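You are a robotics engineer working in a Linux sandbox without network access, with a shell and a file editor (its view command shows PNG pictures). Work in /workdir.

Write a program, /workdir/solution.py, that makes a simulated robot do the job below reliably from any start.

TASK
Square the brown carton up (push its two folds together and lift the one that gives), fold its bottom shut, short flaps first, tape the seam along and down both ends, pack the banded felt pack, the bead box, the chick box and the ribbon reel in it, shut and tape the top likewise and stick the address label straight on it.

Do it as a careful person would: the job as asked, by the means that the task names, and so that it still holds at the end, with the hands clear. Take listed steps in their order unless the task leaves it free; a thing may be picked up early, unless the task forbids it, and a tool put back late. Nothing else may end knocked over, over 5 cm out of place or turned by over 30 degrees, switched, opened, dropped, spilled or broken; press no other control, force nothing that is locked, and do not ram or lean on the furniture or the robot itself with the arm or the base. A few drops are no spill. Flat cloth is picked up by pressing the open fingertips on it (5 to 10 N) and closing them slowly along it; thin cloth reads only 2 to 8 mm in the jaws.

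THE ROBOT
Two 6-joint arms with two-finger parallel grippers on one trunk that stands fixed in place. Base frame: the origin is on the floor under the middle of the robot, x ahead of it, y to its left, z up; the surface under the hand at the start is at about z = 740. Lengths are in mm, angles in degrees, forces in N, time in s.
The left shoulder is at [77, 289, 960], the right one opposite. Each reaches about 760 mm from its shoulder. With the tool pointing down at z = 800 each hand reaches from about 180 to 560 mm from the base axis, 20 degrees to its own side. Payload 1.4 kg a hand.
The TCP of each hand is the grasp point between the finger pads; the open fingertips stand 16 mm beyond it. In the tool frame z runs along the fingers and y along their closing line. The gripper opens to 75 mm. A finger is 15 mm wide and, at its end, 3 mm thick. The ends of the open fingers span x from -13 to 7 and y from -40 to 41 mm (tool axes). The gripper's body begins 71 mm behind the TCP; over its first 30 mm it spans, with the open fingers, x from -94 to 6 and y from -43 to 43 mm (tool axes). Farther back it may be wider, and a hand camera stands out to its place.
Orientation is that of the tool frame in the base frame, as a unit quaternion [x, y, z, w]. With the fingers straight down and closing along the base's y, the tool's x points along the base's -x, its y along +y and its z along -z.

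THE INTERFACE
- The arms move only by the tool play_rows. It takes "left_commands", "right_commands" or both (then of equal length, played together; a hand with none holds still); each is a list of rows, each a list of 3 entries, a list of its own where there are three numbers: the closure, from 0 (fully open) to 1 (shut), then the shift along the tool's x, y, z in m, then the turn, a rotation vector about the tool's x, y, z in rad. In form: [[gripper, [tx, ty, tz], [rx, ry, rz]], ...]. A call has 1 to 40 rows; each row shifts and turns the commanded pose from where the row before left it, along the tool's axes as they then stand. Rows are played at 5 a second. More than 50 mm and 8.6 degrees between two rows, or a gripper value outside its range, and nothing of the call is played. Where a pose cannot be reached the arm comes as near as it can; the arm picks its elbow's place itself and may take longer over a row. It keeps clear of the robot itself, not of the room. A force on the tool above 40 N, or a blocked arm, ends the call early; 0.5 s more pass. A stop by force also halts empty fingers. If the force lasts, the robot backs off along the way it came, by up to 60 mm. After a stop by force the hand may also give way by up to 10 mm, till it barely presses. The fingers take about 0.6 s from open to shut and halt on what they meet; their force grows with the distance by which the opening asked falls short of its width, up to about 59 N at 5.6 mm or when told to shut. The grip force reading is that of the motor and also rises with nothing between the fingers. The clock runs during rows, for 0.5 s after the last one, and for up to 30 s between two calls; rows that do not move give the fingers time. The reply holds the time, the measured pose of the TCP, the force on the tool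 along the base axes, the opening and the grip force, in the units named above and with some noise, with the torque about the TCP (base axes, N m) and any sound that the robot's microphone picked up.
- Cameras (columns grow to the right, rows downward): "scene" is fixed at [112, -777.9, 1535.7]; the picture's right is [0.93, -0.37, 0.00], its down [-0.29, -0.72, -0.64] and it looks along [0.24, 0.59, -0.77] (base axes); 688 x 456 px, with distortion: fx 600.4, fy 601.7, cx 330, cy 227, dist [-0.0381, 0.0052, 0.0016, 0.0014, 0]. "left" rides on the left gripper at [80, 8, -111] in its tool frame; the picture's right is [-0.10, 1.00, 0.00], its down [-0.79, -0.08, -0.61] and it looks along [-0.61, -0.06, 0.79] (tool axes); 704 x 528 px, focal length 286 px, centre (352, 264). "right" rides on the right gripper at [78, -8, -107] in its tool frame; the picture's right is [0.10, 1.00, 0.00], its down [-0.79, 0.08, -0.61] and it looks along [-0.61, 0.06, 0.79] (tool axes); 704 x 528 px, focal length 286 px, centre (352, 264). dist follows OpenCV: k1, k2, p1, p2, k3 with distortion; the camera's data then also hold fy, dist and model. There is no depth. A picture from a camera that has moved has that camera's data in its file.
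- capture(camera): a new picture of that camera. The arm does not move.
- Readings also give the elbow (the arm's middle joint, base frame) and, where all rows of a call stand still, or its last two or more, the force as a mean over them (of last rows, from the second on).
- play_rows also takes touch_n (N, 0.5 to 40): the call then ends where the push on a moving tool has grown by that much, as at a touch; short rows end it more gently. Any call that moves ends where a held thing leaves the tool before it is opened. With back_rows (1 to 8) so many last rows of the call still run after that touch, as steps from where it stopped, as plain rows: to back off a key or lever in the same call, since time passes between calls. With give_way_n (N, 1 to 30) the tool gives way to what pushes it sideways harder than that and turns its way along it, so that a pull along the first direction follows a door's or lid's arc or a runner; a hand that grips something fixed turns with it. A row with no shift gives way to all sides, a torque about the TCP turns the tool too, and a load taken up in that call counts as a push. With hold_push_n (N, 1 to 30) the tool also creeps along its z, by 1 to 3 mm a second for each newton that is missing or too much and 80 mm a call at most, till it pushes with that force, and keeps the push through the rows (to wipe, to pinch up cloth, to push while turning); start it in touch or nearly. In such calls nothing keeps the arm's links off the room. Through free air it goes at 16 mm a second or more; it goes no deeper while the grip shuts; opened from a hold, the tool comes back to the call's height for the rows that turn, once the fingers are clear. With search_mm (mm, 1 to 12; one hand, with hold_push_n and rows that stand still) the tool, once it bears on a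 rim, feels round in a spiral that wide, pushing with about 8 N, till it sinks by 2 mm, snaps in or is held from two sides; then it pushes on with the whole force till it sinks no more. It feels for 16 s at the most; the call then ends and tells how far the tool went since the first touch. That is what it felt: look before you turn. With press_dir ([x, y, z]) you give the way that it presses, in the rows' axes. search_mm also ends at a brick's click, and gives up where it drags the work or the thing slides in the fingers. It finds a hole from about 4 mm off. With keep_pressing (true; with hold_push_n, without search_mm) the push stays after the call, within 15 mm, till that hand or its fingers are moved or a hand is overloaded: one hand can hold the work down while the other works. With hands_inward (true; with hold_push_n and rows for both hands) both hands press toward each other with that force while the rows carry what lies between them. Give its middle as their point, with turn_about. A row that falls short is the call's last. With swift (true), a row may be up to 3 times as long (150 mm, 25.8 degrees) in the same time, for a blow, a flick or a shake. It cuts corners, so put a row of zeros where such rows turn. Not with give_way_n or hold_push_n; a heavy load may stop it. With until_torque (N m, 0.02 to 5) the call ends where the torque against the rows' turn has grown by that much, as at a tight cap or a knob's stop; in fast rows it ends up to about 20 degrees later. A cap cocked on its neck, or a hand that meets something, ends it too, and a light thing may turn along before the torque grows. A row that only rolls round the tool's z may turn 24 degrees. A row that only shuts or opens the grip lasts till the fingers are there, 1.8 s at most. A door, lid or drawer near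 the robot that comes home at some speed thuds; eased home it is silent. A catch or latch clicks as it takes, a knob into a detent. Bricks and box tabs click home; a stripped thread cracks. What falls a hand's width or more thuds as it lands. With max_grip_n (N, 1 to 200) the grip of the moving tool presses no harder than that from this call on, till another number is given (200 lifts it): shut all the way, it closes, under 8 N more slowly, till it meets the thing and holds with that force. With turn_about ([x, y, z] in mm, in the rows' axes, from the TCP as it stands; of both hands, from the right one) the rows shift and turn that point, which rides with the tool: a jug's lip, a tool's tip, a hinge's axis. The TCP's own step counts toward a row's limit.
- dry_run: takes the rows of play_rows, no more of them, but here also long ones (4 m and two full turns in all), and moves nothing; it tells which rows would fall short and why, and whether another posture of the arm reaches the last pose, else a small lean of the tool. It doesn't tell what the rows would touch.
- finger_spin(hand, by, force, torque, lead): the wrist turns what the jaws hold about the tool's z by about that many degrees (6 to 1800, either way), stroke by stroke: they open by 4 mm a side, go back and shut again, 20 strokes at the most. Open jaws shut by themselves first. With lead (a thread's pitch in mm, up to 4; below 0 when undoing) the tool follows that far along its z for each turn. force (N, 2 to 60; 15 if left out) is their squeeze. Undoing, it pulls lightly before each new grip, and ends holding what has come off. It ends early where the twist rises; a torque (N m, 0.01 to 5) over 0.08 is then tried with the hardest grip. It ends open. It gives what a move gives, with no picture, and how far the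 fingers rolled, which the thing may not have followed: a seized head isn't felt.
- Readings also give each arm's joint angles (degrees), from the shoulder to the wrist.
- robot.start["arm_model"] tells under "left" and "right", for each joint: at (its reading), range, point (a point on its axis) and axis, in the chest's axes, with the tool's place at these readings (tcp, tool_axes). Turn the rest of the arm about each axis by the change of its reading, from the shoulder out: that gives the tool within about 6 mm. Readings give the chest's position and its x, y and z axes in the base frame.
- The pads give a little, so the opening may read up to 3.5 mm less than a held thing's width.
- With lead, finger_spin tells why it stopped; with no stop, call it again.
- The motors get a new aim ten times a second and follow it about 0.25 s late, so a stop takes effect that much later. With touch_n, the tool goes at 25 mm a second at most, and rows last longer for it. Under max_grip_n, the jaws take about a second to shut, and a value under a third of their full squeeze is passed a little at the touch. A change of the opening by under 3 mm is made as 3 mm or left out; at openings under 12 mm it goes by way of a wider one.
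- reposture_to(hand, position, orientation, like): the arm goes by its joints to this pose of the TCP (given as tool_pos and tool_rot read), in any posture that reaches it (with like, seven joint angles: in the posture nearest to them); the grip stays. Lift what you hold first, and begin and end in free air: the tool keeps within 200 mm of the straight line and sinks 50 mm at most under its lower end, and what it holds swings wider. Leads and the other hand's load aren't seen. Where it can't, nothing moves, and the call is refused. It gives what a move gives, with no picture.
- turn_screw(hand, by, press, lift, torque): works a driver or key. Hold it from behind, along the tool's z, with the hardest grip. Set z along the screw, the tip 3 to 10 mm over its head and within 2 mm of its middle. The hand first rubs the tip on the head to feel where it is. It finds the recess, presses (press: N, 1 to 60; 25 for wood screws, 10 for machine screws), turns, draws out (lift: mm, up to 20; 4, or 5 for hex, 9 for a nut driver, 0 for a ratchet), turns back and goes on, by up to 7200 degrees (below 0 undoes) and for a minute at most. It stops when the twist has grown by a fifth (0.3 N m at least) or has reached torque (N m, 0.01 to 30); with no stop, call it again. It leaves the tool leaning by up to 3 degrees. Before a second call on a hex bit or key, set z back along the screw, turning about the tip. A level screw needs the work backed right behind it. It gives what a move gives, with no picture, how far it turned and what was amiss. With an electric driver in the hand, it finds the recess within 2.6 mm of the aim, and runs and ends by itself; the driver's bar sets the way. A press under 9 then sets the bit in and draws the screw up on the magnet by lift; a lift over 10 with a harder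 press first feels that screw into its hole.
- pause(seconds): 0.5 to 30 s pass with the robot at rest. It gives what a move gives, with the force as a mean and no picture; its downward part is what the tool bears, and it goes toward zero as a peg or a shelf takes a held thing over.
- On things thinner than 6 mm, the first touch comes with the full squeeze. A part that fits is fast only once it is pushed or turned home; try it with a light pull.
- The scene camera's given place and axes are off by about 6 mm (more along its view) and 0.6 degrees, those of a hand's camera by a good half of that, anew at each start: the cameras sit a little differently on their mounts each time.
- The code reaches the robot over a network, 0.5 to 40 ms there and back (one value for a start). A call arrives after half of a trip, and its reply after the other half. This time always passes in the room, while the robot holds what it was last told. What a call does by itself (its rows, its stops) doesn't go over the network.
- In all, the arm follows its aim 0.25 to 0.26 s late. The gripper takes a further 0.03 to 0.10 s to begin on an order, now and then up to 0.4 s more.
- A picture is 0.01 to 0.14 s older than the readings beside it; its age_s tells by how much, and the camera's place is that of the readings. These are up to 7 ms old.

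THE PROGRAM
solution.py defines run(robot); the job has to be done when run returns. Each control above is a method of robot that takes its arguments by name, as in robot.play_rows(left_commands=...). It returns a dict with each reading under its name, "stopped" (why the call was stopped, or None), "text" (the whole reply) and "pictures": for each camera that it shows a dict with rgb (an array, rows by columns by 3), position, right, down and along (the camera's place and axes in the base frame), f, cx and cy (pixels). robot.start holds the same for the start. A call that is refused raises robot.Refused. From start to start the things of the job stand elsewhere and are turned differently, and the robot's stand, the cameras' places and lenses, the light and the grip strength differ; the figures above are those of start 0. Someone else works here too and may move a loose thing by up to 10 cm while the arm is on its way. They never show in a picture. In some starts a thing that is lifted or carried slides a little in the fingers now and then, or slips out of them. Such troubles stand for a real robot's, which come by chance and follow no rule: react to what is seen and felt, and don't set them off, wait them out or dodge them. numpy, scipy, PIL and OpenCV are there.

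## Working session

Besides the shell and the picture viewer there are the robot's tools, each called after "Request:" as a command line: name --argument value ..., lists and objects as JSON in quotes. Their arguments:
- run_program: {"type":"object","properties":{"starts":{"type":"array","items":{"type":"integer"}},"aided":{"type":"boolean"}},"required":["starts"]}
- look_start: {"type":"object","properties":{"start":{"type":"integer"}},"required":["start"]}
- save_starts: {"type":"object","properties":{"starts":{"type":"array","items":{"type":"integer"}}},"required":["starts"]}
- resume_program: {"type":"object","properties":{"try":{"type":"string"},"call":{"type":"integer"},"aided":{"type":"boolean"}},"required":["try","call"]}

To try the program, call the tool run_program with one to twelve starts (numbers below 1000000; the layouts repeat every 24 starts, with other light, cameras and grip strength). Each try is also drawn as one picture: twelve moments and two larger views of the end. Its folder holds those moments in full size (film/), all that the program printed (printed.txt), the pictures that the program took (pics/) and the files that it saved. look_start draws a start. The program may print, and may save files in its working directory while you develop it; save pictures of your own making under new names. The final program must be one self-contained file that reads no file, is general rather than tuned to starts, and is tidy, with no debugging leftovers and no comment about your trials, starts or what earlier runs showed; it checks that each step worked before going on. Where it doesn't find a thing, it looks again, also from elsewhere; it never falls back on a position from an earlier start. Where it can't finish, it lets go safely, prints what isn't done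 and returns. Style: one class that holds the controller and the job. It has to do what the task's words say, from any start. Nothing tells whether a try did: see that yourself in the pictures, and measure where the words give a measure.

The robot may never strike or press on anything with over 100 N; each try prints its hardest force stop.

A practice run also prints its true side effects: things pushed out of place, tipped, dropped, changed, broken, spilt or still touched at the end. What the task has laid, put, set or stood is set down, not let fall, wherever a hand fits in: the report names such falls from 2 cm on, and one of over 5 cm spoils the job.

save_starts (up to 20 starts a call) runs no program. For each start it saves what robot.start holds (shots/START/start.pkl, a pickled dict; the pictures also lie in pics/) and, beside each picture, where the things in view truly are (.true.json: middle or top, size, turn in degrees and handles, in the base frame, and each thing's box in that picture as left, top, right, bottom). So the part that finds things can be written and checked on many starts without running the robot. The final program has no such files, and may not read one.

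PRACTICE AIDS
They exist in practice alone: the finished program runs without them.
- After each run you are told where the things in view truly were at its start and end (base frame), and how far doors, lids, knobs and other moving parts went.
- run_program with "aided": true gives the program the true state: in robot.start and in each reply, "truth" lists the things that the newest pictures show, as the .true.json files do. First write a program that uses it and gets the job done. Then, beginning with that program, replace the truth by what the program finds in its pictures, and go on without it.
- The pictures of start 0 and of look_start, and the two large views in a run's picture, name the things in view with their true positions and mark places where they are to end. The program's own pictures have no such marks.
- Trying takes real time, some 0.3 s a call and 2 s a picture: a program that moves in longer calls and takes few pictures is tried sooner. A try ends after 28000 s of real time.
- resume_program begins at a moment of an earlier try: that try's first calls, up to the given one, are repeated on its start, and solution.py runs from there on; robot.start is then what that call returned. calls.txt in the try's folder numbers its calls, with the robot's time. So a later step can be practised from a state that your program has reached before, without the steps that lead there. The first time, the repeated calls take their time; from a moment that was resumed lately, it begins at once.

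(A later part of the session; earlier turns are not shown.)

View /workdir/v/a.png

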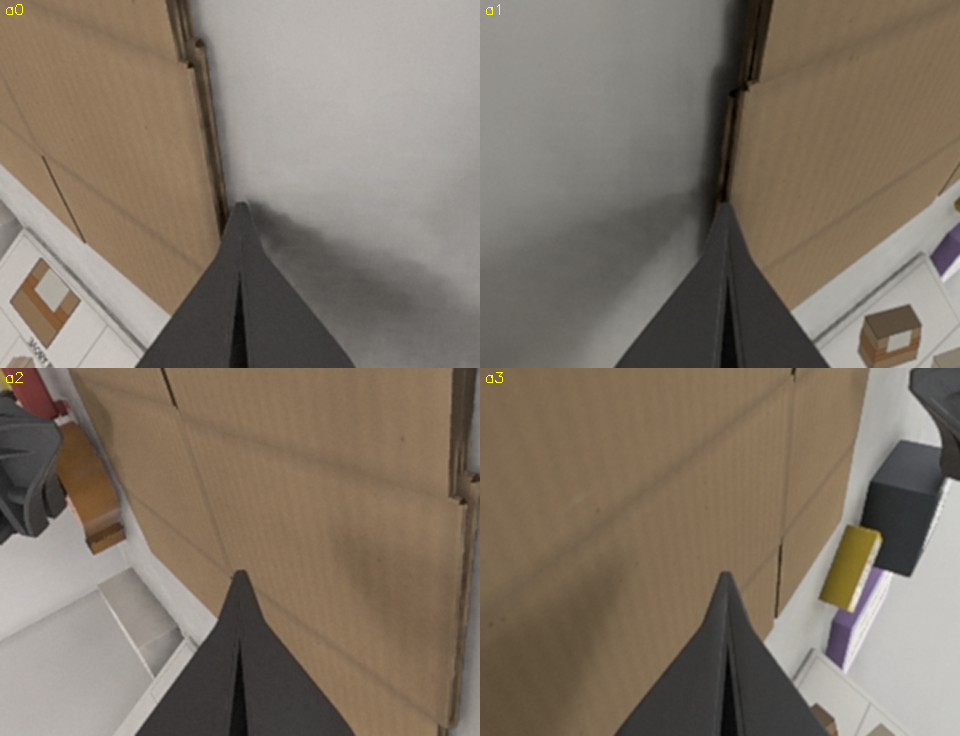

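```bash
cd /workdir; ls; cat lib.py; cat solution.py
```

```text
__pycache__
c0.txt
c1.txt
cal1.py
cal2.py
cal3.py
cal4.py
last.sh
lib.py
ortho.py
pics
runs
shots
solution.py
start0
tile.py
v
import numpy as np, cv2, pickle, time, re
from scipy.spatial.transform import Rotation as Rot
A=lambda *v: np.array(v,float)
def unit(v):
    v=np.asarray(v,float); return v/np.linalg.norm(v)
def rot(axis,deg): return Rot.from_rotvec(unit(axis)*np.radians(deg)).as_matrix()
X,Y,Z=np.eye(3)
DOWN=np.diag([-1.,1,-1])
def frame(z,x):
    z=unit(z); x=unit(np.asarray(x,float)-z*np.dot(x,z)); return np.column_stack([x,np.cross(z,x),z])
def down(yaw=0,pitch=0,roll=0):
    "tool down; yaw about base z; pitch>0: fingers point ahead (of the yawed frame); roll>0: fingers point to the left"
    return rot(Z,yaw)@rot(Y,-pitch)@rot(X,roll)@DOWN
def angle(Ra,Rb): return np.degrees(Rot.from_matrix(Ra.T@Rb).magnitude())
SIDE={'left':1,'right':-1}
L1,L2,BEND,L3,OFF=264.0,252.2,13.76,73.9,A(44.0,0,166.4)
LO=A(-148,-88,2,-88,2,-118); HI=A(173,118,175,88,178,118)
def fk(hand,q,pts=False):
    s=SIDE[hand]; Rz=rot(Z,-s*q[0]); base=A(60,300*s,960)
    p2=base+Rz@A(20,0,0); p3=p2+Rz@rot(Y,q[1])@A(0,0,L1); p4=p3+Rz@rot(Y,q[1]+q[2]-BEND)@A(0,0,L2)
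    R4=Rz@rot(Y,q[1]+q[2]+q[3]); w=p4+R4@A(0,0,L3)
    R=R4@rot(X,-s*(q[4]-90))@rot(Z,-s*q[5]); p=w+R@OFF
    return (p,R,[p2,p3,p4,w]) if pts else (p,R)
def ik(hand,p,R):
    "joint angles and the margin (deg) to the nearest limit; (None,-99) out of reach"
    s=SIDE[hand]; w=p-R@OFF-A(60,300*s,960); az=np.degrees(np.arctan2(w[1],w[0])); Rz=rot(Z,az)
    w=Rz.T@w; M=Rz.T@R; z=M[:,2]
    pit=np.degrees(np.arctan2(z[0],z[2]))
    if pit<-60: pit+=360
    a5=np.degrees(np.arcsin(np.clip(-z[1],-1,1)))
    N=rot(X,a5).T@rot(Y,pit).T@M; a6=np.degrees(np.arctan2(N[1,0],N[0,0]))
    r=w[0]-20-L3*np.sin(np.radians(pit)); h=w[2]-L3*np.cos(np.radians(pit)); d=np.hypot(r,h)
    c=(d*d-L1*L1-L2*L2)/(2*L1*L2)
    if abs(c)>1: return None,-99
    e=np.degrees(np.arccos(c)); q2=np.degrees(np.arctan2(r,h)-np.arctan2(L2*np.sin(np.radians(e)),L1+L2*c))
    q=A(-s*az,q2,e+BEND,pit-q2-e-BEND,90-s*a5,-s*a6)
    return q,float(min((q-LO).min(),(HI-q).min(),e-10))
def cam_of(pic):
    if 'true' in pic: return pic['true']
    R=np.column_stack([pic['right'],pic['down'],pic['along']]); u,_,v=np.linalg.svd(R); return np.array(pic['position'],float),u@v
def project(pic,P,pose=None):
    c,R=pose or cam_of(pic); Q=(np.atleast_2d(P)-c)@R; x,y=Q[:,0]/Q[:,2],Q[:,1]/Q[:,2]
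    if 'dist' in pic:
        k1,k2,p1,p2,k3=pic['dist']; r=x*x+y*y; g=1+k1*r+k2*r*r+k3*r**3
        x,y=x*g+2*p1*x*y+p2*(r+2*x*x),y*g+p1*(r+2*y*y)+2*p2*x*y
    return np.column_stack([pic['cx']+pic['f']*x,pic['cy']+pic.get('fy',pic['f'])*y])
def rays(pic,uv,pose=None):
    c,R=pose or cam_of(pic); uv=np.atleast_2d(np.asarray(uv,float))
    K=np.array([[pic['f'],0,pic['cx']],[0,pic.get('fy',pic['f']),pic['cy']],[0,0,1]])
    n=cv2.undistortPoints(uv[:,None],K,np.array(pic.get('dist',np.zeros(5)),float))[:,0]
    return c,np.column_stack([n,np.ones(len(n))])@R.T
def on_plane(pic,uv,z,pose=None):
    c,d=rays(pic,uv,pose); return c+d*((z-c[2])/d[:,2])[:,None]
CAMP={'left':A(80,8,-111),'right':A(78,-8,-107)}
CAMR={'left':np.column_stack([[-.0995,.995,0],[-.7866,-.0787,-.6124],[-.6094,-.0609,.7905]]),'right':np.column_stack([[.0995,.995,0],[-.7866,.0787,-.6124],[-.6094,.0609,.7905]])}
def f0(v): return '['+' '.join('%.0f'%x for x in np.ravel(v))+']'
def f1(v): return '['+' '.join('%.1f'%x for x in np.ravel(v))+']'
def f2(v): return '['+' '.join('%.2f'%x for x in np.ravel(v))+']'
CAL0={'left':(A(-0.52,0.84,-0.10,0.68,0.69,1.11),A(-2.13,-2.05,5.12),A(-0.30,-0.34,6.84,0.12,-0.18,-0.04)),'right':(A(0.65,0.14,0.44,-0.97,2.31,0.85),A(3.71,2.62,-2.31),A(11.12,1.28,-12.51,-0.02,-0.42,-0.07))}
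CAL1={'left':(A(-1.39,0.88,0,-1.26,-0.17,-0.90),A(-13.17,-8.39,0.87),A(-3.61,-3.27,-2.15,-0.24,0.17,0.02)),'right':(A(-0.08,-0.75,0.52,-5.53,0.48,0.76),A(-21.67,1.47,-0.17),A(-4.33,0.26,6.04,-0.08,-0.05,0.06))}
CAL={h:(np.zeros(6),np.zeros(3),np.zeros(6)) for h in SIDE}
fk0,ik0=fk,ik
def fk(h,q,pts=False):
    r=fk0(h,q+CAL[h][0],pts); b=CAL[h][1]
    return (r[0]+b,r[1],[p+b for p in r[2]]) if pts else (r[0]+b,r[1])
def ik(h,p,R):
    q,m=ik0(h,p-CAL[h][1],R)
    if q is None: return q,m
    q=q-CAL[h][0]; return q,float(min((q-LO).min(),(HI-q).min(),q[2]-BEND-10))
def to_read(h,p,R):
    q,m=ik(h,p,R); return (p,R) if q is None else fk0(h,q)
class Rig:
    def __init__(s,robot,cal=CAL0):
        s.robot=robot; s.r=robot.start; s.raw=[]; CAL.update(cal or {})
        s.cmd={h:s.pose(h) for h in SIDE}
        s.grip={h:(1.0 if s.r[h+'_grip_force']>3 else float(np.clip(1-s.r[h+'_grip_width']/75,0,1))) for h in SIDE}
        s.truth={t['name']:t for t in s.r.get('truth',[])}; s.verbose=True
    def pose(s,h): return fk(h,s.q(h))
    def q(s,h): return np.delete(np.array(s.r[h+'_joint angles'],float),2)
    def force(s,h): return np.array(s.r.get(h+'_mean force',s.r[h+'_force']),float)
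    def note(s,r):
        for t in r.get('truth',[]): s.truth[t['name']]=t
    def rows(s,h,way,mm,deg):
        p,R=s.cmd[h]; g=s.grip[h]; out=[]
        for w in way:
            p1=p if w[0] is None else np.array(w[0],float); R1=R if len(w)<2 or w[1] is None else w[1]; g1=w[2] if len(w)>2 else g
            out.append((p,R,p1,R1,g1,max(1,int(np.ceil(max(np.linalg.norm(p1-p)/mm,angle(R,R1)/deg)-1e-6))))); p,R,g=p1,R1,g1
        return out
    def move(s,left=None,right=None,mm=30,deg=6,tag='',**kw):
        ways={h:(w if isinstance(w,list) else [w]) for h,w in (('left',left),('right',right)) if w is not None}
        segs={h:s.rows(h,w,mm,deg) for h,w in ways.items()}
        ns=max(len(v) for v in segs.values()); tr={h:[] for h in ways}
        for i in range(ns):
            n=max(v[i][5] for v in segs.values() if i<len(v))
            for h,v in segs.items():
                p,R,p1,R1,g,_=v[i] if i<len(v) else (v[-1][2],v[-1][3],v[-1][2],v[-1][3],v[-1][4],1)
                rv=Rot.from_matrix(R.T@R1).as_rotvec()
                tr[h]+=[(p+(p1-p)*k/n,R@Rot.from_rotvec(rv*k/n).as_matrix(),g) for k in range(1,n+1)]
        for h in tr:
            m=[ik(h,p,R)[1] for p,R,g in tr[h]]
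            if min(m)<0: k=int(np.argmin(m)); print('  !! IK',h,tag,'row',k,'of',len(m),f0(tr[h][k][0]),ik(h,*tr[h][k][:2]))
        N=len(next(iter(tr.values()))); start=dict(s.cmd)
        for a in range(0,N,40):
            cmds={}
            for h in tr:
                p,R=to_read(h,*s.cmd[h]); rows=[]
                for p2,R2,g in tr[h][a:a+40]:
                    p1,R1=to_read(h,p2,R2)
                    rows.append([float(g),(R.T@(p1-p)/1000).tolist(),Rot.from_matrix(R.T@R1).as_rotvec().tolist()]); p,R=p1,R1
                cmds[h+'_commands']=rows; s.cmd[h]=(p2,R2); s.grip[h]=g
            s.r=s.robot.play_rows(**cmds,**kw); s.note(s.r); st=s.r['stopped'] or ''
            extra=[k for k in s.r if not k.startswith(('left_','right_','chest','left joints','right joints','stopped')) and k not in('t','text','stopped','truth','pictures')]
            for h in tr: s.raw.append((h,ik(h,*s.cmd[h])[0],s.q(h),s.r[h+'_force'],s.r[h+'_moment'],st))
            pickle.dump(s.raw,open('raw.pk','wb'))
            if s.verbose or s.r['stopped'] or extra:
                print('%6.1f %s'%(s.r['t'],tag),*['%s p%s e%s %.1f° F%s w%.1f'%(h[0].upper(),f0(s.pose(h)[0]),f1(s.pose(h)[0]-s.cmd[h][0]),angle(s.pose(h)[1],s.cmd[h][1]),f0(s.force(h)),s.r[h+'_grip_width']) for h in tr],(s.r['stopped'] or '')[:400 if 'asked' not in (s.r['stopped'] or '') else 18],*['{%s: %s}'%(k,s.r[k]) for k in extra])
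            if s.r['stopped'] or any('reach' in k for k in extra):
                for h in tr:
                    if "row's line" in st:
                        k=a+int(re.search(r'row (\d+)',st).group(1))-1; P=[start[h]]+tr[h]; p=s.pose(h)[0]; best=None
                        for i in range(max(0,k-3),min(k+1,len(P)-1)):
                            d=P[i+1][0]-P[i][0]; t=np.clip((p-P[i][0])@d/max(d@d,1e-9),0,1) if d@d>1e-6 else 1.; x=P[i][0]+t*d
                            if best is None or np.linalg.norm(x-p)<=best[0]: best=(np.linalg.norm(x-p),x,P[i+1][1])
                        s.cmd[h]=best[1:]
                    else: s.cmd[h]=s.pose(h)
                if s.r['stopped']: return s.r['stopped']
        return None
    def go(s,h,*way,**kw): return s.move(**{h:list(way)},**kw)
    def by(s,h,d,**kw): return s.go(h,(s.cmd[h][0]+np.array(d,float),),**kw)
    def jaws(s,h,g,n=3,**kw): return s.go(h,*[(None,None,g)]*n,**kw)
    def snap(s,cam,name=None):
        r=s.robot.capture(camera=cam); s.note(r); pic=r['pictures'][cam]
        if cam in SIDE:
            p,R=fk0(cam,s.q(cam)); c,Rc=cam_of(pic); p1,R1=s.pose(cam); m=CAL[cam][2]
            pic['true']=(p1+R1@(R.T@(c-p)+m[:3]),R1@Rot.from_rotvec(np.radians(m[3:])).as_matrix()@R.T@Rc)
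        if name:
            cv2.imwrite(name+'.png',pic['rgb'][...,::-1]); pickle.dump(dict(pic=pic,truth=r.get('truth'),r={k:v for k,v in s.r.items() if k not in('pictures','truth')}),open(name+'.pkl','wb'))
        return pic
    def carton(s):
        t0=s.truth.get('brown carton',{})
        return '        '+' '.join('%s:%.0f'%(''.join(w[0] for w in n.split()[2:]),t['now']) for n,t in sorted(s.truth.items()) if 'now' in t and (abs(t['now'])>0.6) and 'back wall' not in n)+' | %s yaw %s tilt %s'%(f0(t0.get('centre',[])),t0.get('yaw'),t0.get('tilt'))
def view(h,target,d,dist,row=150,near=None):
    "tool pose whose camera sees target along d at picture row `row`; best IK margin"
    best=None; v=unit(CAMR[h]@A(0,(row-264)/286,1)); d=unit(d)
    R0=Rot.align_vectors([d],[v])[0].as_matrix()
    for a in range(0,360,5):
        R=rot(d,a)@R0; p=target-d*dist-R@CAMP[h]; q,m=ik(h,p,R)
        if m>2:
            low=min((p+R@A(*c))[2] for c in [(0,40,16),(0,-40,16),(-94,43,-71),(-94,-43,-71),(95,0,-110),(-100,0,-200)])
            sc=min(m,20)-0.1*abs(q[5])-0.05*abs(q[4]-90)-max(0,830-low)
            if best is None or sc>best[0]: best=(sc,p,R,q,low)
    return best
TIP=A(-3,0,16)
def at(p,R,pt=TIP,g=None):
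    "waypoint that puts tool point pt at p"
    w=(np.asarray(p,float)-R@pt,R); return w if g is None else w+(g,)
def tip(g,h,pt=TIP):
    p,R=g.pose(h); return p+R@pt
def jway(g,h,*goals,step=4):
    "waypoints along straight joint-space lines"
    q=ik(h,*g.cmd[h])[0]; out=[]; gr=g.grip[h]
    for w in goals:
        q1,m=ik(h,w[0],w[1]); gr=w[2] if len(w)>2 else gr
        if m<0: raise RuntimeError('unreachable %s %s %s'%(h,f0(w[0]),q1))
        qs=np.linspace(q,q1,60); P=[fk(h,x) for x in qs]
        d=np.cumsum([0]+[max(np.linalg.norm(a[0]-b[0])/29,angle(a[1],b[1])/5.8) for a,b in zip(P,P[1:])])
        n=max(1,int(np.ceil(d[-1]))); ts=np.interp(np.arange(1,n+1)*d[-1]/n,d,np.linspace(0,1,60))
        out+=[fk(h,q+(q1-q)*t)+(gr,) for t in ts]; q=q1
    return out
def jgo(g,left=None,right=None,**kw):
    return g.move(**{h:jway(g,h,*w) for h,w in(('left',left),('right',right)) if w},**kw)
import sys,builtins
_log=open('log.txt','w') if 'runs' in __import__('os').getcwd() and 'solution' in str(sys.modules.keys())+str(sys.argv)+'solution' and not sys.argv[0]=='-c' else None
def print(*a,**k):
    builtins.print(*a,**k,file=_log or sys.stdout,flush=True)
HULL=np.array([(0,40,16),(0,-40,16),(-94,65,-55),(-94,-65,-55),(7,65,-55),(7,-65,-55),(-94,45,-115),(-94,-45,-115),(105,0,-118),(88,0,-103),(88,0,-135)],float)
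def hull(h,q):
    p,R,(p2,p3,p4,w)=fk(h,q,True); Rz=rot(Z,-SIDE[h]*q[0]); R4=Rz@rot(Y,q[1]+q[2]+q[3])
    pts=[p+HULL@R.T]+[[w+R4@A(-95,a,b) for a in(-35,35) for b in(-35,35)]]+[[p4+40*d,w+35*d,p3+40*d,(p3+p4)/2+40*d] for d in(X,-X,Y,-Y,Z,-Z)]
    return np.vstack(pts)

KP=A(80,80,80,10,10,10)
def jacobian(h,q,pt=np.zeros(3)):
    p,R=fk(h,q); J=np.zeros((6,6))
    for j in range(6):
        p1,R1=fk(h,q+np.eye(6)[j]*0.01); J[:3,j]=(p1+R1@pt-p-R@pt)/1000; J[3:,j]=Rot.from_matrix(R1@R.T).as_rotvec()
    return J/np.radians(0.01)
def loaded(h,w,F,pt=TIP,M=np.zeros(3)):
    "waypoint whose command makes point pt, at pose w, push with F"
    q,m=ik(h,w[0],w[1]); return fk(h,q+np.degrees(jacobian(h,q,pt).T@np.r_[F,M]/KP))+tuple(w[2:])
import sys; sys.path.insert(0,'/workdir')
from lib import *
def run(robot):
    g=Rig(robot,CAL1)
    t=g.truth['brown carton']; c=A(*t['centre']); c[2]=740; e=rot(Z,t['yaw'])@X; n=np.cross(Z,e)
    RL=frame(-Z+e*1.1+0.3*n,-n)
    RR=frame(-Z-e*0.9+0.4*n,-n)
    L=c-110*e; Rr=c+260*e
    jgo(g,left=[at(L-10*e+Z*90,RL,g=1),at(L-10*e+Z*25,RL)],right=[at(Rr+10*e+Z*90,RR,g=1),at(Rr+10*e+Z*25,RR)],tag='above')
    z={}
    for h in SIDE:
        g.by(h,(0,0,-40),mm=3,touch_n=3,tag='table'); print(f1(tip(g,h))); z[h]=tip(g,h)[2]-740
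    def hold(F,up,tag,back=0):
        d=unit(370*e+Z*(up-2))
        g.move(left=loaded('left',at(L-2*e+Z*z['left'],RL),F*d-Z*1),right=loaded('right',at(Rr+(2-back)*e+Z*(z['right']+up),RR),-F*d),mm=4,deg=1.5,tag=tag)
        print('   tips',f1(tip(g,'left')),f1(tip(g,'right')),g.carton())
    g.by('right',(0,0,8))
    hold(0,7,'F0')
    g.snap('left','a0'); g.snap('right','a1')
    for F in (4,8,12,16,20): hold(F,7,'F%d'%F)
    g.snap('left','a2'); g.snap('right','a3')
    for up in (10,14,20,30): hold(20,up,'up%d'%up)
    g.snap('scene','a4')
```

View /workdir/start0/pics/000_scene.png

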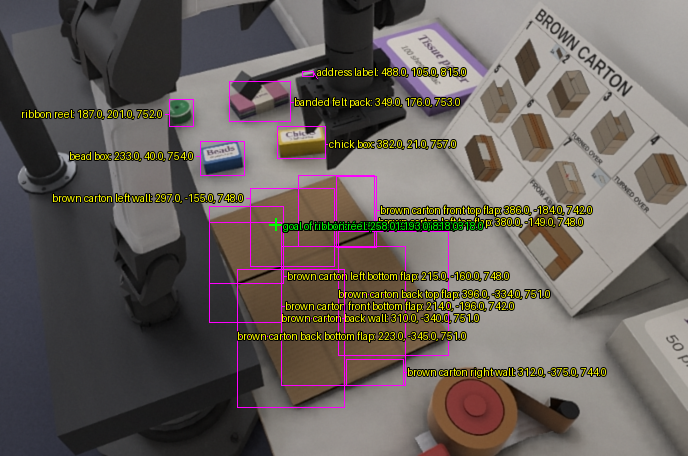

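```bash
cd /workdir; ls runs/004_start0 runs/004_start0/pics | head -60; cat runs/010_start1/log.txt; cat runs/009_start0/log.txt; python3 -c "
import json
for t in json.load(open('shots/0/pics/000_scene.true.json')): print(t)
" | cut -c1-600
```

```text
runs/004_start0:
b0.pkl
b0.png
c0.pkl
c0.png
c1.pkl
c1.png
c2.pkl
c2.png
calls.txt
film
film.png
g0.pkl
g0.png
g1.pkl
g1.png
g2.pkl
g2.png
g3.pkl
g3.png
g4.pkl
g4.png
g5.pkl
g5.png
g6.pkl
g6.png
l0.pkl
l0.png
l1.pkl
l1.png
pics
printed.txt
solution.py

runs/004_start0/pics:
000_left.json
000_left.png
000_right.json
000_right.png
000_scene.json
000_scene.png
004_right.json
004_right.png
006_right.json
006_right.png
009_right.json
009_right.png
011_right.json
011_right.png
014_right.json
014_right.png
016_right.json
016_right.png
019_right.json
019_right.png
021_right.json
021_right.png
024_right.json
024_right.png
026_right.json
   3.6 above L p[428 27 779] e[0.9 0.6 3.8] 0.8° F[-0 -1 0] w0.0 R p[427 -385 779] e[1.8 -0.8 3.7] 0.3° F[0 -0 1] w0.0 
   6.6 table L p[427 26 746] e[0.0 -0.0 11.0] 0.3° F[1 0 0] w0.0 stopped in row 13 
[433.0 15.0 735.9]
   9.3 table R p[427 -386 758] e[1.8 -0.9 22.5] 0.3° F[-1 0 0] w0.0 stopped in row 11 
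[434.8 -375.9 747.4]
  10.0  R p[426 -385 761] e[0.3 -0.1 -2.8] 0.6° F[0 -0 -0] w0.0 
  11.2 F0 L p[428 23 746] e[3.8 2.8 5.1] 0.6° F[-0 2 2] w0.0 R p[425 -378 764] e[-0.5 -1.8 -1.4] 0.5° F[1 -0 -0] w0.0 
   tips [434.4 12.4 736.0] [432.4 -368.8 753.0]         lw:2 rw:2 | [433 -105 742] yaw -90.0 tilt 0
  12.8 F4 L p[423 8 750] e[0.0 1.5 -0.5] 0.9° F[-0 -0 0] w0.0 R p[422 -361 771] e[1.7 -2.9 1.3] 0.7° F[-0 1 -0] w0.0 
   tips [428.6 -3.2 740.5] [428.5 -350.8 760.9]         lw:2 rw:2 | [433 -113 742] yaw -90.0 tilt 0
  14.2 F8 L p[421 -5 759] e[0.4 1.3 -1.9] 0.9° F[1 0 -1] w0.0 R p[418 -344 779] e[3.6 -3.0 3.0] 1.0° F[0 -0 -1] w0.0 
   tips [426.2 -17.4 749.9] [424.3 -332.7 768.7]         lw:2 rw:2 | [432 -116 742] yaw -89.0 tilt 0
  15.8 F12 L p[418 -17 769] e[0.9 2.3 -2.7] 0.9° F[-1 1 1] w0.0 R p[411 -327 784] e[2.5 -3.1 2.4] 1.1° F[-0 -0 0] w0.0 
   tips [422.9 -30.0 759.9] [417.1 -315.5 774.9]         lw:2 rw:2 | [432 -116 742] yaw -89.0 tilt 0
  17.3 F16 L p[411 -30 777] e[-1.8 2.1 -4.2] 1.1° F[1 -0 -1] w0.0 R p[404 -311 790] e[0.9 -2.4 1.2] 0.8° F[-2 2 0] w0.0 
   tips [415.5 -43.2 769.2] [409.6 -298.3 781.4]         lw:2 rw:2 | [432 -116 742] yaw -89.0 tilt 0
  18.8 F20 L p[407 -42 788] e[-0.1 1.6 -3.7] 1.0° F[-1 0 -0] w0.0 R p[400 -297 799] e[1.9 -3.3 2.0] 0.6° F[0 0 1] w0.0 
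   tips [411.9 -56.2 780.9] [405.0 -283.8 790.4]         lw:2 rw:2 | [432 -116 742] yaw -89.0 tilt 0
  19.6 up10 L p[407 -43 789] e[-0.5 1.8 -3.7] 1.0° F[-1 -0 0] w0.0 R p[399 -297 799] e[1.0 -2.9 -0.2] 0.5° F[-0 0 0] w0.0 
   tips [411.7 -56.3 781.8] [404.1 -283.6 790.7]         lw:2 rw:2 | [432 -116 742] yaw -89.0 tilt 0
  20.3 up14 L p[407 -44 791] e[-1.2 0.7 -3.2] 0.7° F[-1 0 1] w0.0 R p[399 -297 801] e[1.8 -2.9 -1.7] 0.4° F[-0 -0 -0] w0.0 
   tips [411.2 -57.9 783.5] [404.9 -283.9 792.4]         lw:2 rw:2 | [432 -116 742] yaw -89.0 tilt 0
  21.2 up20 L p[408 -44 791] e[-0.9 1.3 -4.2] 0.8° F[-1 1 0] w0.0 R p[398 -296 805] e[0.8 -2.0 -2.5] 0.2° F[-0 0 -1] w0.0 
   tips [412.0 -57.9 784.2] [403.9 -283.5 796.6]         lw:2 rw:2 | [432 -116 742] yaw -89.0 tilt 0
  22.3 up30 L p[408 -45 794] e[-1.0 1.3 -4.7] 0.9° F[0 1 0] w0.0 R p[399 -297 815] e[1.7 -1.2 -0.9] 0.0° F[0 0 0] w0.0 
   tips [412.6 -58.8 786.5] [404.8 -283.6 806.3]         lw:2 rw:2 | [432 -116 742] yaw -89.0 tilt 0
   3.0 above L p[290 -62 781] e[1.8 0.6 2.3] 0.3° F[0 0 1] w0.0 R p[281 -433 796] e[0.3 -0.9 1.8] 0.6° F[0 1 1] w75.0 
   5.8 table L p[290 -62 757] e[1.9 0.1 17.8] 0.3° F[0 -0 1] w0.0 stopped in row 11 
[293.6 -70.2 742.8]
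   8.8 table R p[282 -435 769] e[0.8 -2.3 13.9] 0.7° F[0 1 -0] w75.0 stopped in row 13 
[289.4 -462.1 739.2]
  10.1 push L p[290 -68 758] e[1.7 1.2 1.0] 0.6° F[0 1 1] w0.0 R p[281 -431 768] e[0.7 -5.2 -0.2] 1.0° F[1 -1 1] w75.0 
        lw:2 rw:2 | [300 -190 742] yaw -86.0 tilt 0
  11.5 push L p[291 -74 758] e[1.6 2.4 1.2] 0.3° F[-1 1 0] w0.0 R p[281 -426 768] e[1.1 -7.6 -0.8] 1.6° F[-1 -2 2] w75.0 
        lw:2 rw:2 | [300 -194 742] yaw -86.0 tilt 0
  12.8 push L p[291 -76 758] e[1.7 7.6 1.6] 0.7° F[-1 4 1] w0.0 R p[282 -425 767] e[2.6 -13.5 -1.1] 3.1° F[2 -3 2] w75.0 
        lw:2 rw:2 | [300 -195 742] yaw -86.0 tilt 0
  14.0 lift5 L p[291 -76 758] e[1.7 7.6 1.6] 0.7° F[0 4 3] w0.0 R p[284 -424 776] e[4.3 -13.6 -5.4] 3.5° F[-0 -4 -2] w75.0 
        lw:2 rw:2 | [301 -195 744] yaw -86.0 tilt 1
  15.1 lift10 L p[291 -76 758] e[1.7 7.6 1.6] 0.7° F[-2 4 2] w0.0 R p[285 -424 789] e[5.7 -14.5 -5.4] 3.9° F[0 -3 -0] w75.0 
        lw:2 rw:2 | [301 -195 748] yaw -86.0 tilt 3
  16.6 lift20 L p[291 -76 758] e[1.7 7.6 1.6] 0.7° F[-1 4 3] w0.0 R p[287 -420 815] e[8.3 -17.9 -4.7] 4.9° F[0 -4 -0] w75.0 
        lw:2 rw:2 | [302 -194 756] yaw -85.0 tilt 8
  18.1 lift30 L p[291 -75 758] e[1.6 8.0 1.4] 0.8° F[0 5 5] w0.0 R p[290 -414 838] e[11.7 -23.1 -5.1] 6.5° F[0 -5 0] w75.0 
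        lw:2 rw:2 | [302 -193 764] yaw -85.0 tilt 11
  20.1 lift45 L p[291 -75 758] e[1.1 8.9 0.9] 1.2° F[-1 3 -0] w0.0 R p[293 -403 870] e[16.9 -35.1 -4.6] 9.6° F[0 -5 2] w75.0 
        lw:2 rw:2 | [304 -189 774] yaw -84.0 tilt 17
  22.0 lift60 L p[291 -73 757] e[1.0 10.5 -0.1] 1.7° F[-1 5 4] w0.0 R p[303 -386 897] e[28.6 -49.5 -1.2] 14.4° F[0 -11 3] w75.0 
        lw:2 rw:2 | [308 -184 783] yaw -82.0 tilt 22
  23.9 lift75 L p[291 -73 757] e[1.0 10.5 -0.1] 1.7° F[-0 5 3] w0.0 R p[316 -372 917] e[44.3 -71.1 4.0] 21.6° F[-0 -16 6] w75.1 
        lw:2 rw:2 | [312 -180 791] yaw -80.0 tilt 27
  25.9 lift90 L p[290 -73 756] e[0.7 10.8 -0.2] 1.8° F[-0 6 4] w0.0 R p[340 -354 936] e[71.3 -92.6 17.0] 30.7° F[2 -20 12] w75.1 
        lw:2 rw:2 | [320 -175 798] yaw -75.0 tilt 31
time_s
things
```

```bash
cd /workdir; python3 -c "
import json
d=json.load(open('shots/0/pics/000_scene.true.json'))
for t in d['things']: print(t)
" | cut -c1-500; python3 tile.py lf 2 1.4 runs/004_start0/l0.png runs/004_start0/l1.png; ls runs/004_start0/*.png | wc -l
```

```text
{'name': 'brown carton', 'centre': [300.0, -190.0, 742.0], 'size': [220.0, 96.0, 4.0], 'yaw': -86.0, 'tilt': 0, 'foot_top_z': [740.0, 743.0]}
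{'name': 'banded felt pack', 'centre': [349.0, 176.0, 753.0], 'size': [111.0, 53.0, 26.0], 'yaw': -172.0, 'tilt': 0, 'foot_top_z': [740.0, 766.0], 'box': [229, 81, 290, 121]}
{'name': 'brown carton inside', 'top': [258.0, -193.0, 818.0], 'size': [208.0, 138.0], 'yaw': -86.0}
{'name': 'bead box', 'centre': [233.0, 40.0, 754.0], 'size': [70.0, 45.0, 28.0], 'yaw': -6.0, 'tilt': 0, 'foot_top_z': [740.0, 768.0], 'box': [200, 141, 244, 175]}
{'name': 'chick box', 'centre': [382.0, 21.0, 757.0], 'size': [85.0, 40.0, 35.0], 'yaw': -13.0, 'tilt': 0, 'foot_top_z': [740.0, 775.0], 'box': [277, 126, 325, 158]}
{'name': 'ribbon reel', 'centre': [187.0, 201.0, 752.0], 'size': [54.0, 54.0, 24.0], 'yaw': 100.0, 'tilt': 0, 'foot_top_z': [740.0, 764.0], 'box': [169, 99, 193, 126]}
{'name': 'address label', 'centre': [488.0, 105.0, 815.0], 'size': [76.0, 114.0, 0.0], 'yaw': -90.0, 'tilt': 0, 'foot_top_z': [814.0, 816.0], 'box': [302, 71, 313, 76]}
{'name': 'brown carton left wall', 'centre': [297.0, -155.0, 748.0], 'moves': 'turns', 'axis': [-1.0, -0.07, 0.0], 'pivot': [302.0, -230.0, 749.0], 'now': 2.0, 'shut_open': [90.0, 0.0], 'box': [250, 188, 334, 266]}
{'name': 'brown carton front top flap', 'centre': [386.0, -184.0, 742.0], 'handles': [[416.0, -182.0, 742.0]], 'moves': 'turns', 'axis': [0.07, -1.0, 0.0], 'pivot': [348.0, -187.0, 742.0], 'now': 0.0, 'shut_open': [90.0, 0.0], 'box': [336, 176, 376, 247]}
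{'name': 'brown carton left top flap', 'centre': [380.0, -149.0, 748.0], 'handles': [[409.0, -147.0, 748.0]], 'moves': 'turns', 'axis': [-0.07, 1.0, -0.03], 'pivot': [342.0, -152.0, 748.0], 'now': 0.0, 'shut_open': [90.0, 0.0], 'box': [298, 175, 374, 246]}
{'name': 'brown carton back wall', 'centre': [310.0, -340.0, 751.0], 'moves': 'turns', 'axis': [-1.0, -0.07, 0.0], 'pivot': [317.0, -449.0, 749.0], 'now': 178.0, 'shut_open': [90.0, 0.0], 'box': [281, 246, 405, 385]}
{'name': 'brown carton back top flap', 'centre': [396.0, -334.0, 751.0], 'handles': [[425.0, -332.0, 751.0]], 'moves': 'turns', 'axis': [-0.07, 1.0, 0.0], 'pivot': [358.0, -336.0, 751.0], 'now': 0.0, 'shut_open': [90.0, 0.0], 'box': [338, 231, 448, 355]}
{'name': 'brown carton left bottom flap', 'centre': [215.0, -160.0, 748.0], 'handles': [[187.0, -186.0, 749.0]], 'moves': 'turns', 'axis': [0.07, -1.0, 0.03], 'pivot': [253.0, -158.0, 748.0], 'now': 0.0, 'shut_open': [90.0, 0.0], 'box': [209, 206, 283, 283]}
{'name': 'brown carton front bottom flap', 'centre': [214.0, -196.0, 742.0], 'handles': [[181.0, -162.0, 742.0]], 'moves': 'turns', 'axis': [-0.07, 1.0, 0.0], 'pivot': [252.0, -193.0, 742.0], 'now': 0.0, 'shut_open': [90.0, 0.0], 'box': [209, 222, 281, 322]}
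{'name': 'brown carton back bottom flap', 'centre': [223.0, -345.0, 751.0], 'handles': [[196.0, -383.0, 751.0]], 'moves': 'turns', 'axis': [0.07, -1.0, 0.0], 'pivot': [262.0, -343.0, 751.0], 'now': 0.0, 'shut_open': [90.0, 0.0], 'box': [237, 269, 344, 407]}
{'name': 'brown carton right wall', 'centre': [312.0, -375.0, 744.0], 'moves': 'turns', 'axis': [-1.0, -0.07, 0.0], 'pivot': [307.0, -300.0, 743.0], 'now': 2.0, 'shut_open': [90.0, 0.0], 'box': [346, 359, 403, 385]}
14
```

View /workdir/v/lf.png

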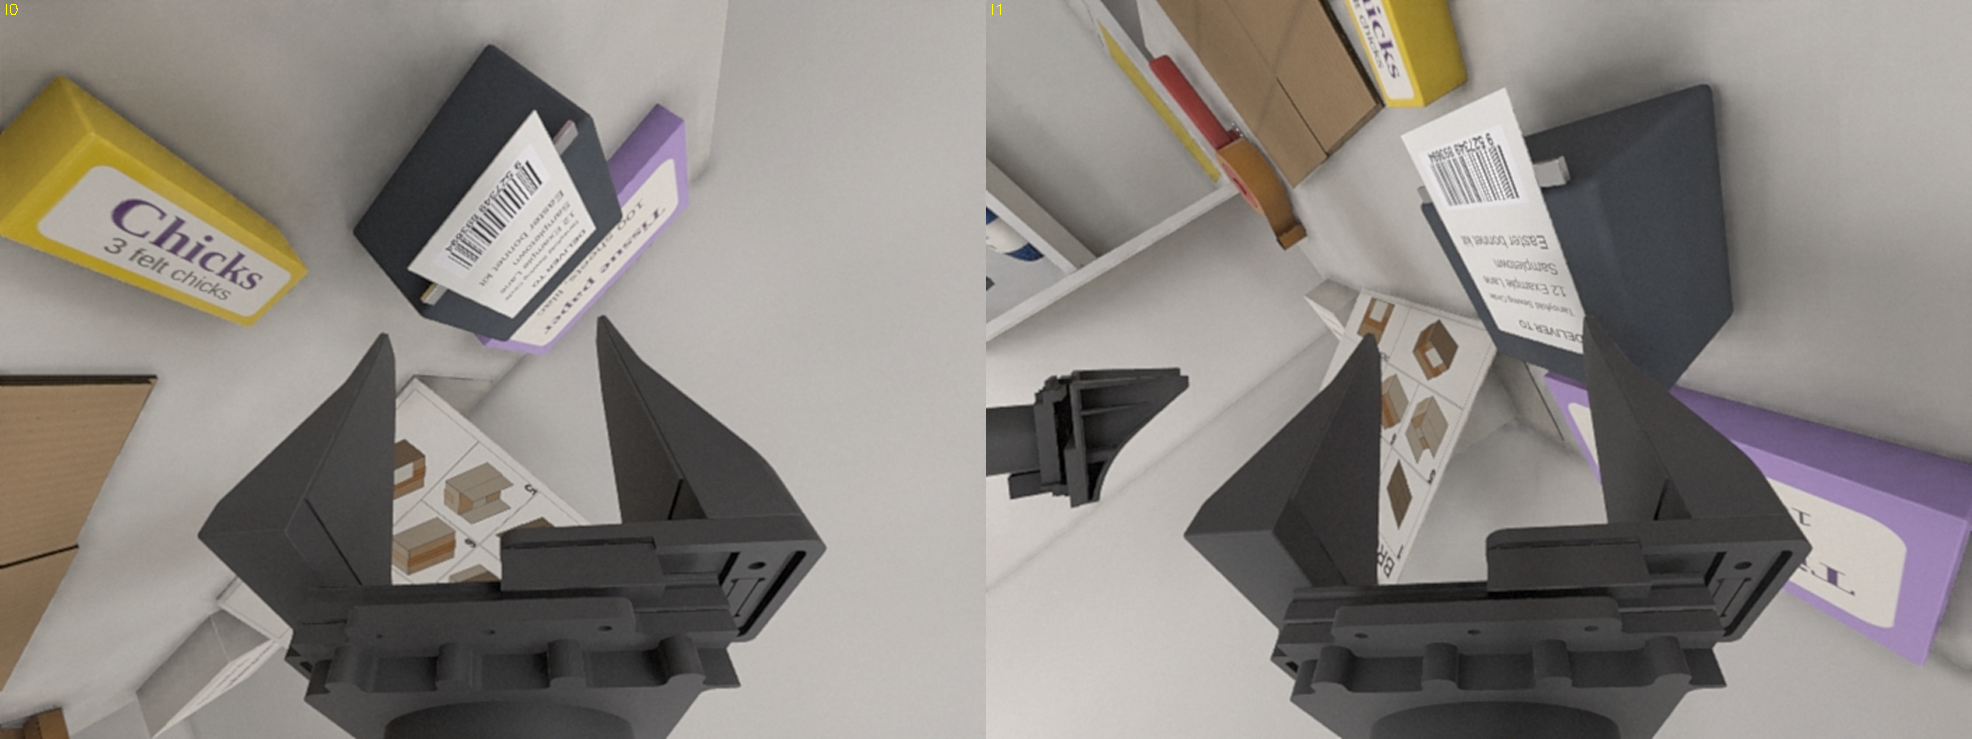

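```bash
cd /workdir; python3 tile.py lf 2 1.3 runs/004_start0/b0.png runs/004_start0/c1.png
```

```text
(no output)
```

View /workdir/v/lf.png

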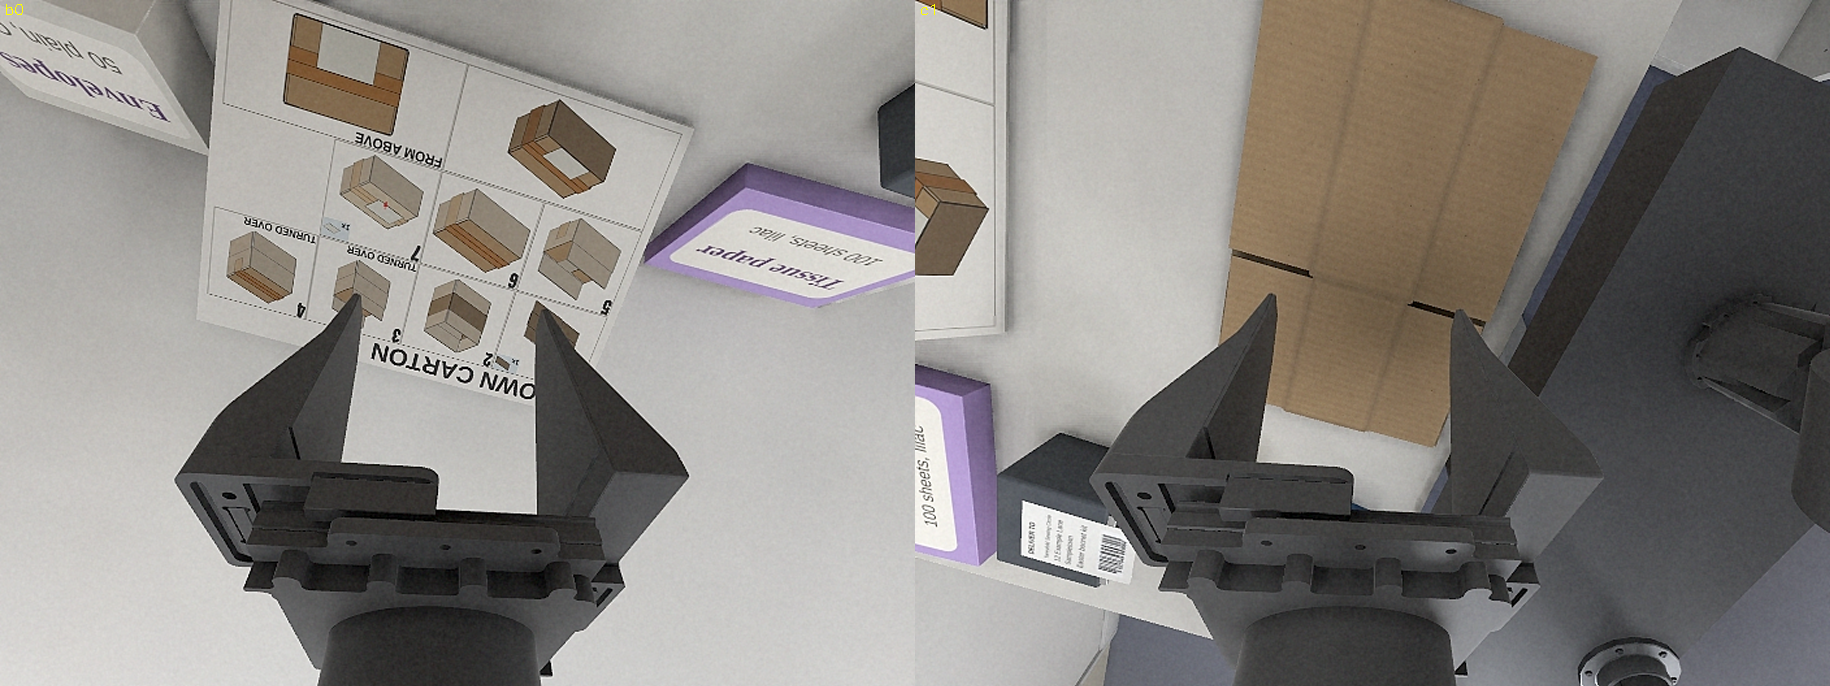

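```bash
cd /workdir; cat > /tmp/kp.py <<'E'
import sys; sys.path.insert(0,'/workdir')
from lib import *
import lib
raw=pickle.load(open('/workdir/runs/009_start0/raw.pk','rb'))
T=[];D=[]
for h,qc,q,F,M,st in raw:
    if st: continue
    J=jacobian(h,q); tau=-J.T@np.r_[F,M]
    T.append(tau);D.append(np.radians(qc-q))
    print(h[0],f1(qc-q),f2(tau),f0(F))
T=np.array(T);D=np.array(D)
print([ (T[:,j]@D[:,j])/(D[:,j]@D[:,j]) for j in range(6)])
E
python3 /tmp/kp.py
```

```text
Traceback (most recent call last):
  File "/tmp/kp.py", line 4, in <module>
    raw=pickle.load(open('/workdir/runs/009_start0/raw.pk','rb'))
                    ~~~~^^^^^^^^^^^^^^^^^^^^^^^^^^^^^^^^^^^^^^^^
FileNotFoundError: [Errno 2] No such file or directory: '/workdir/runs/009_start0/raw.pk'
```

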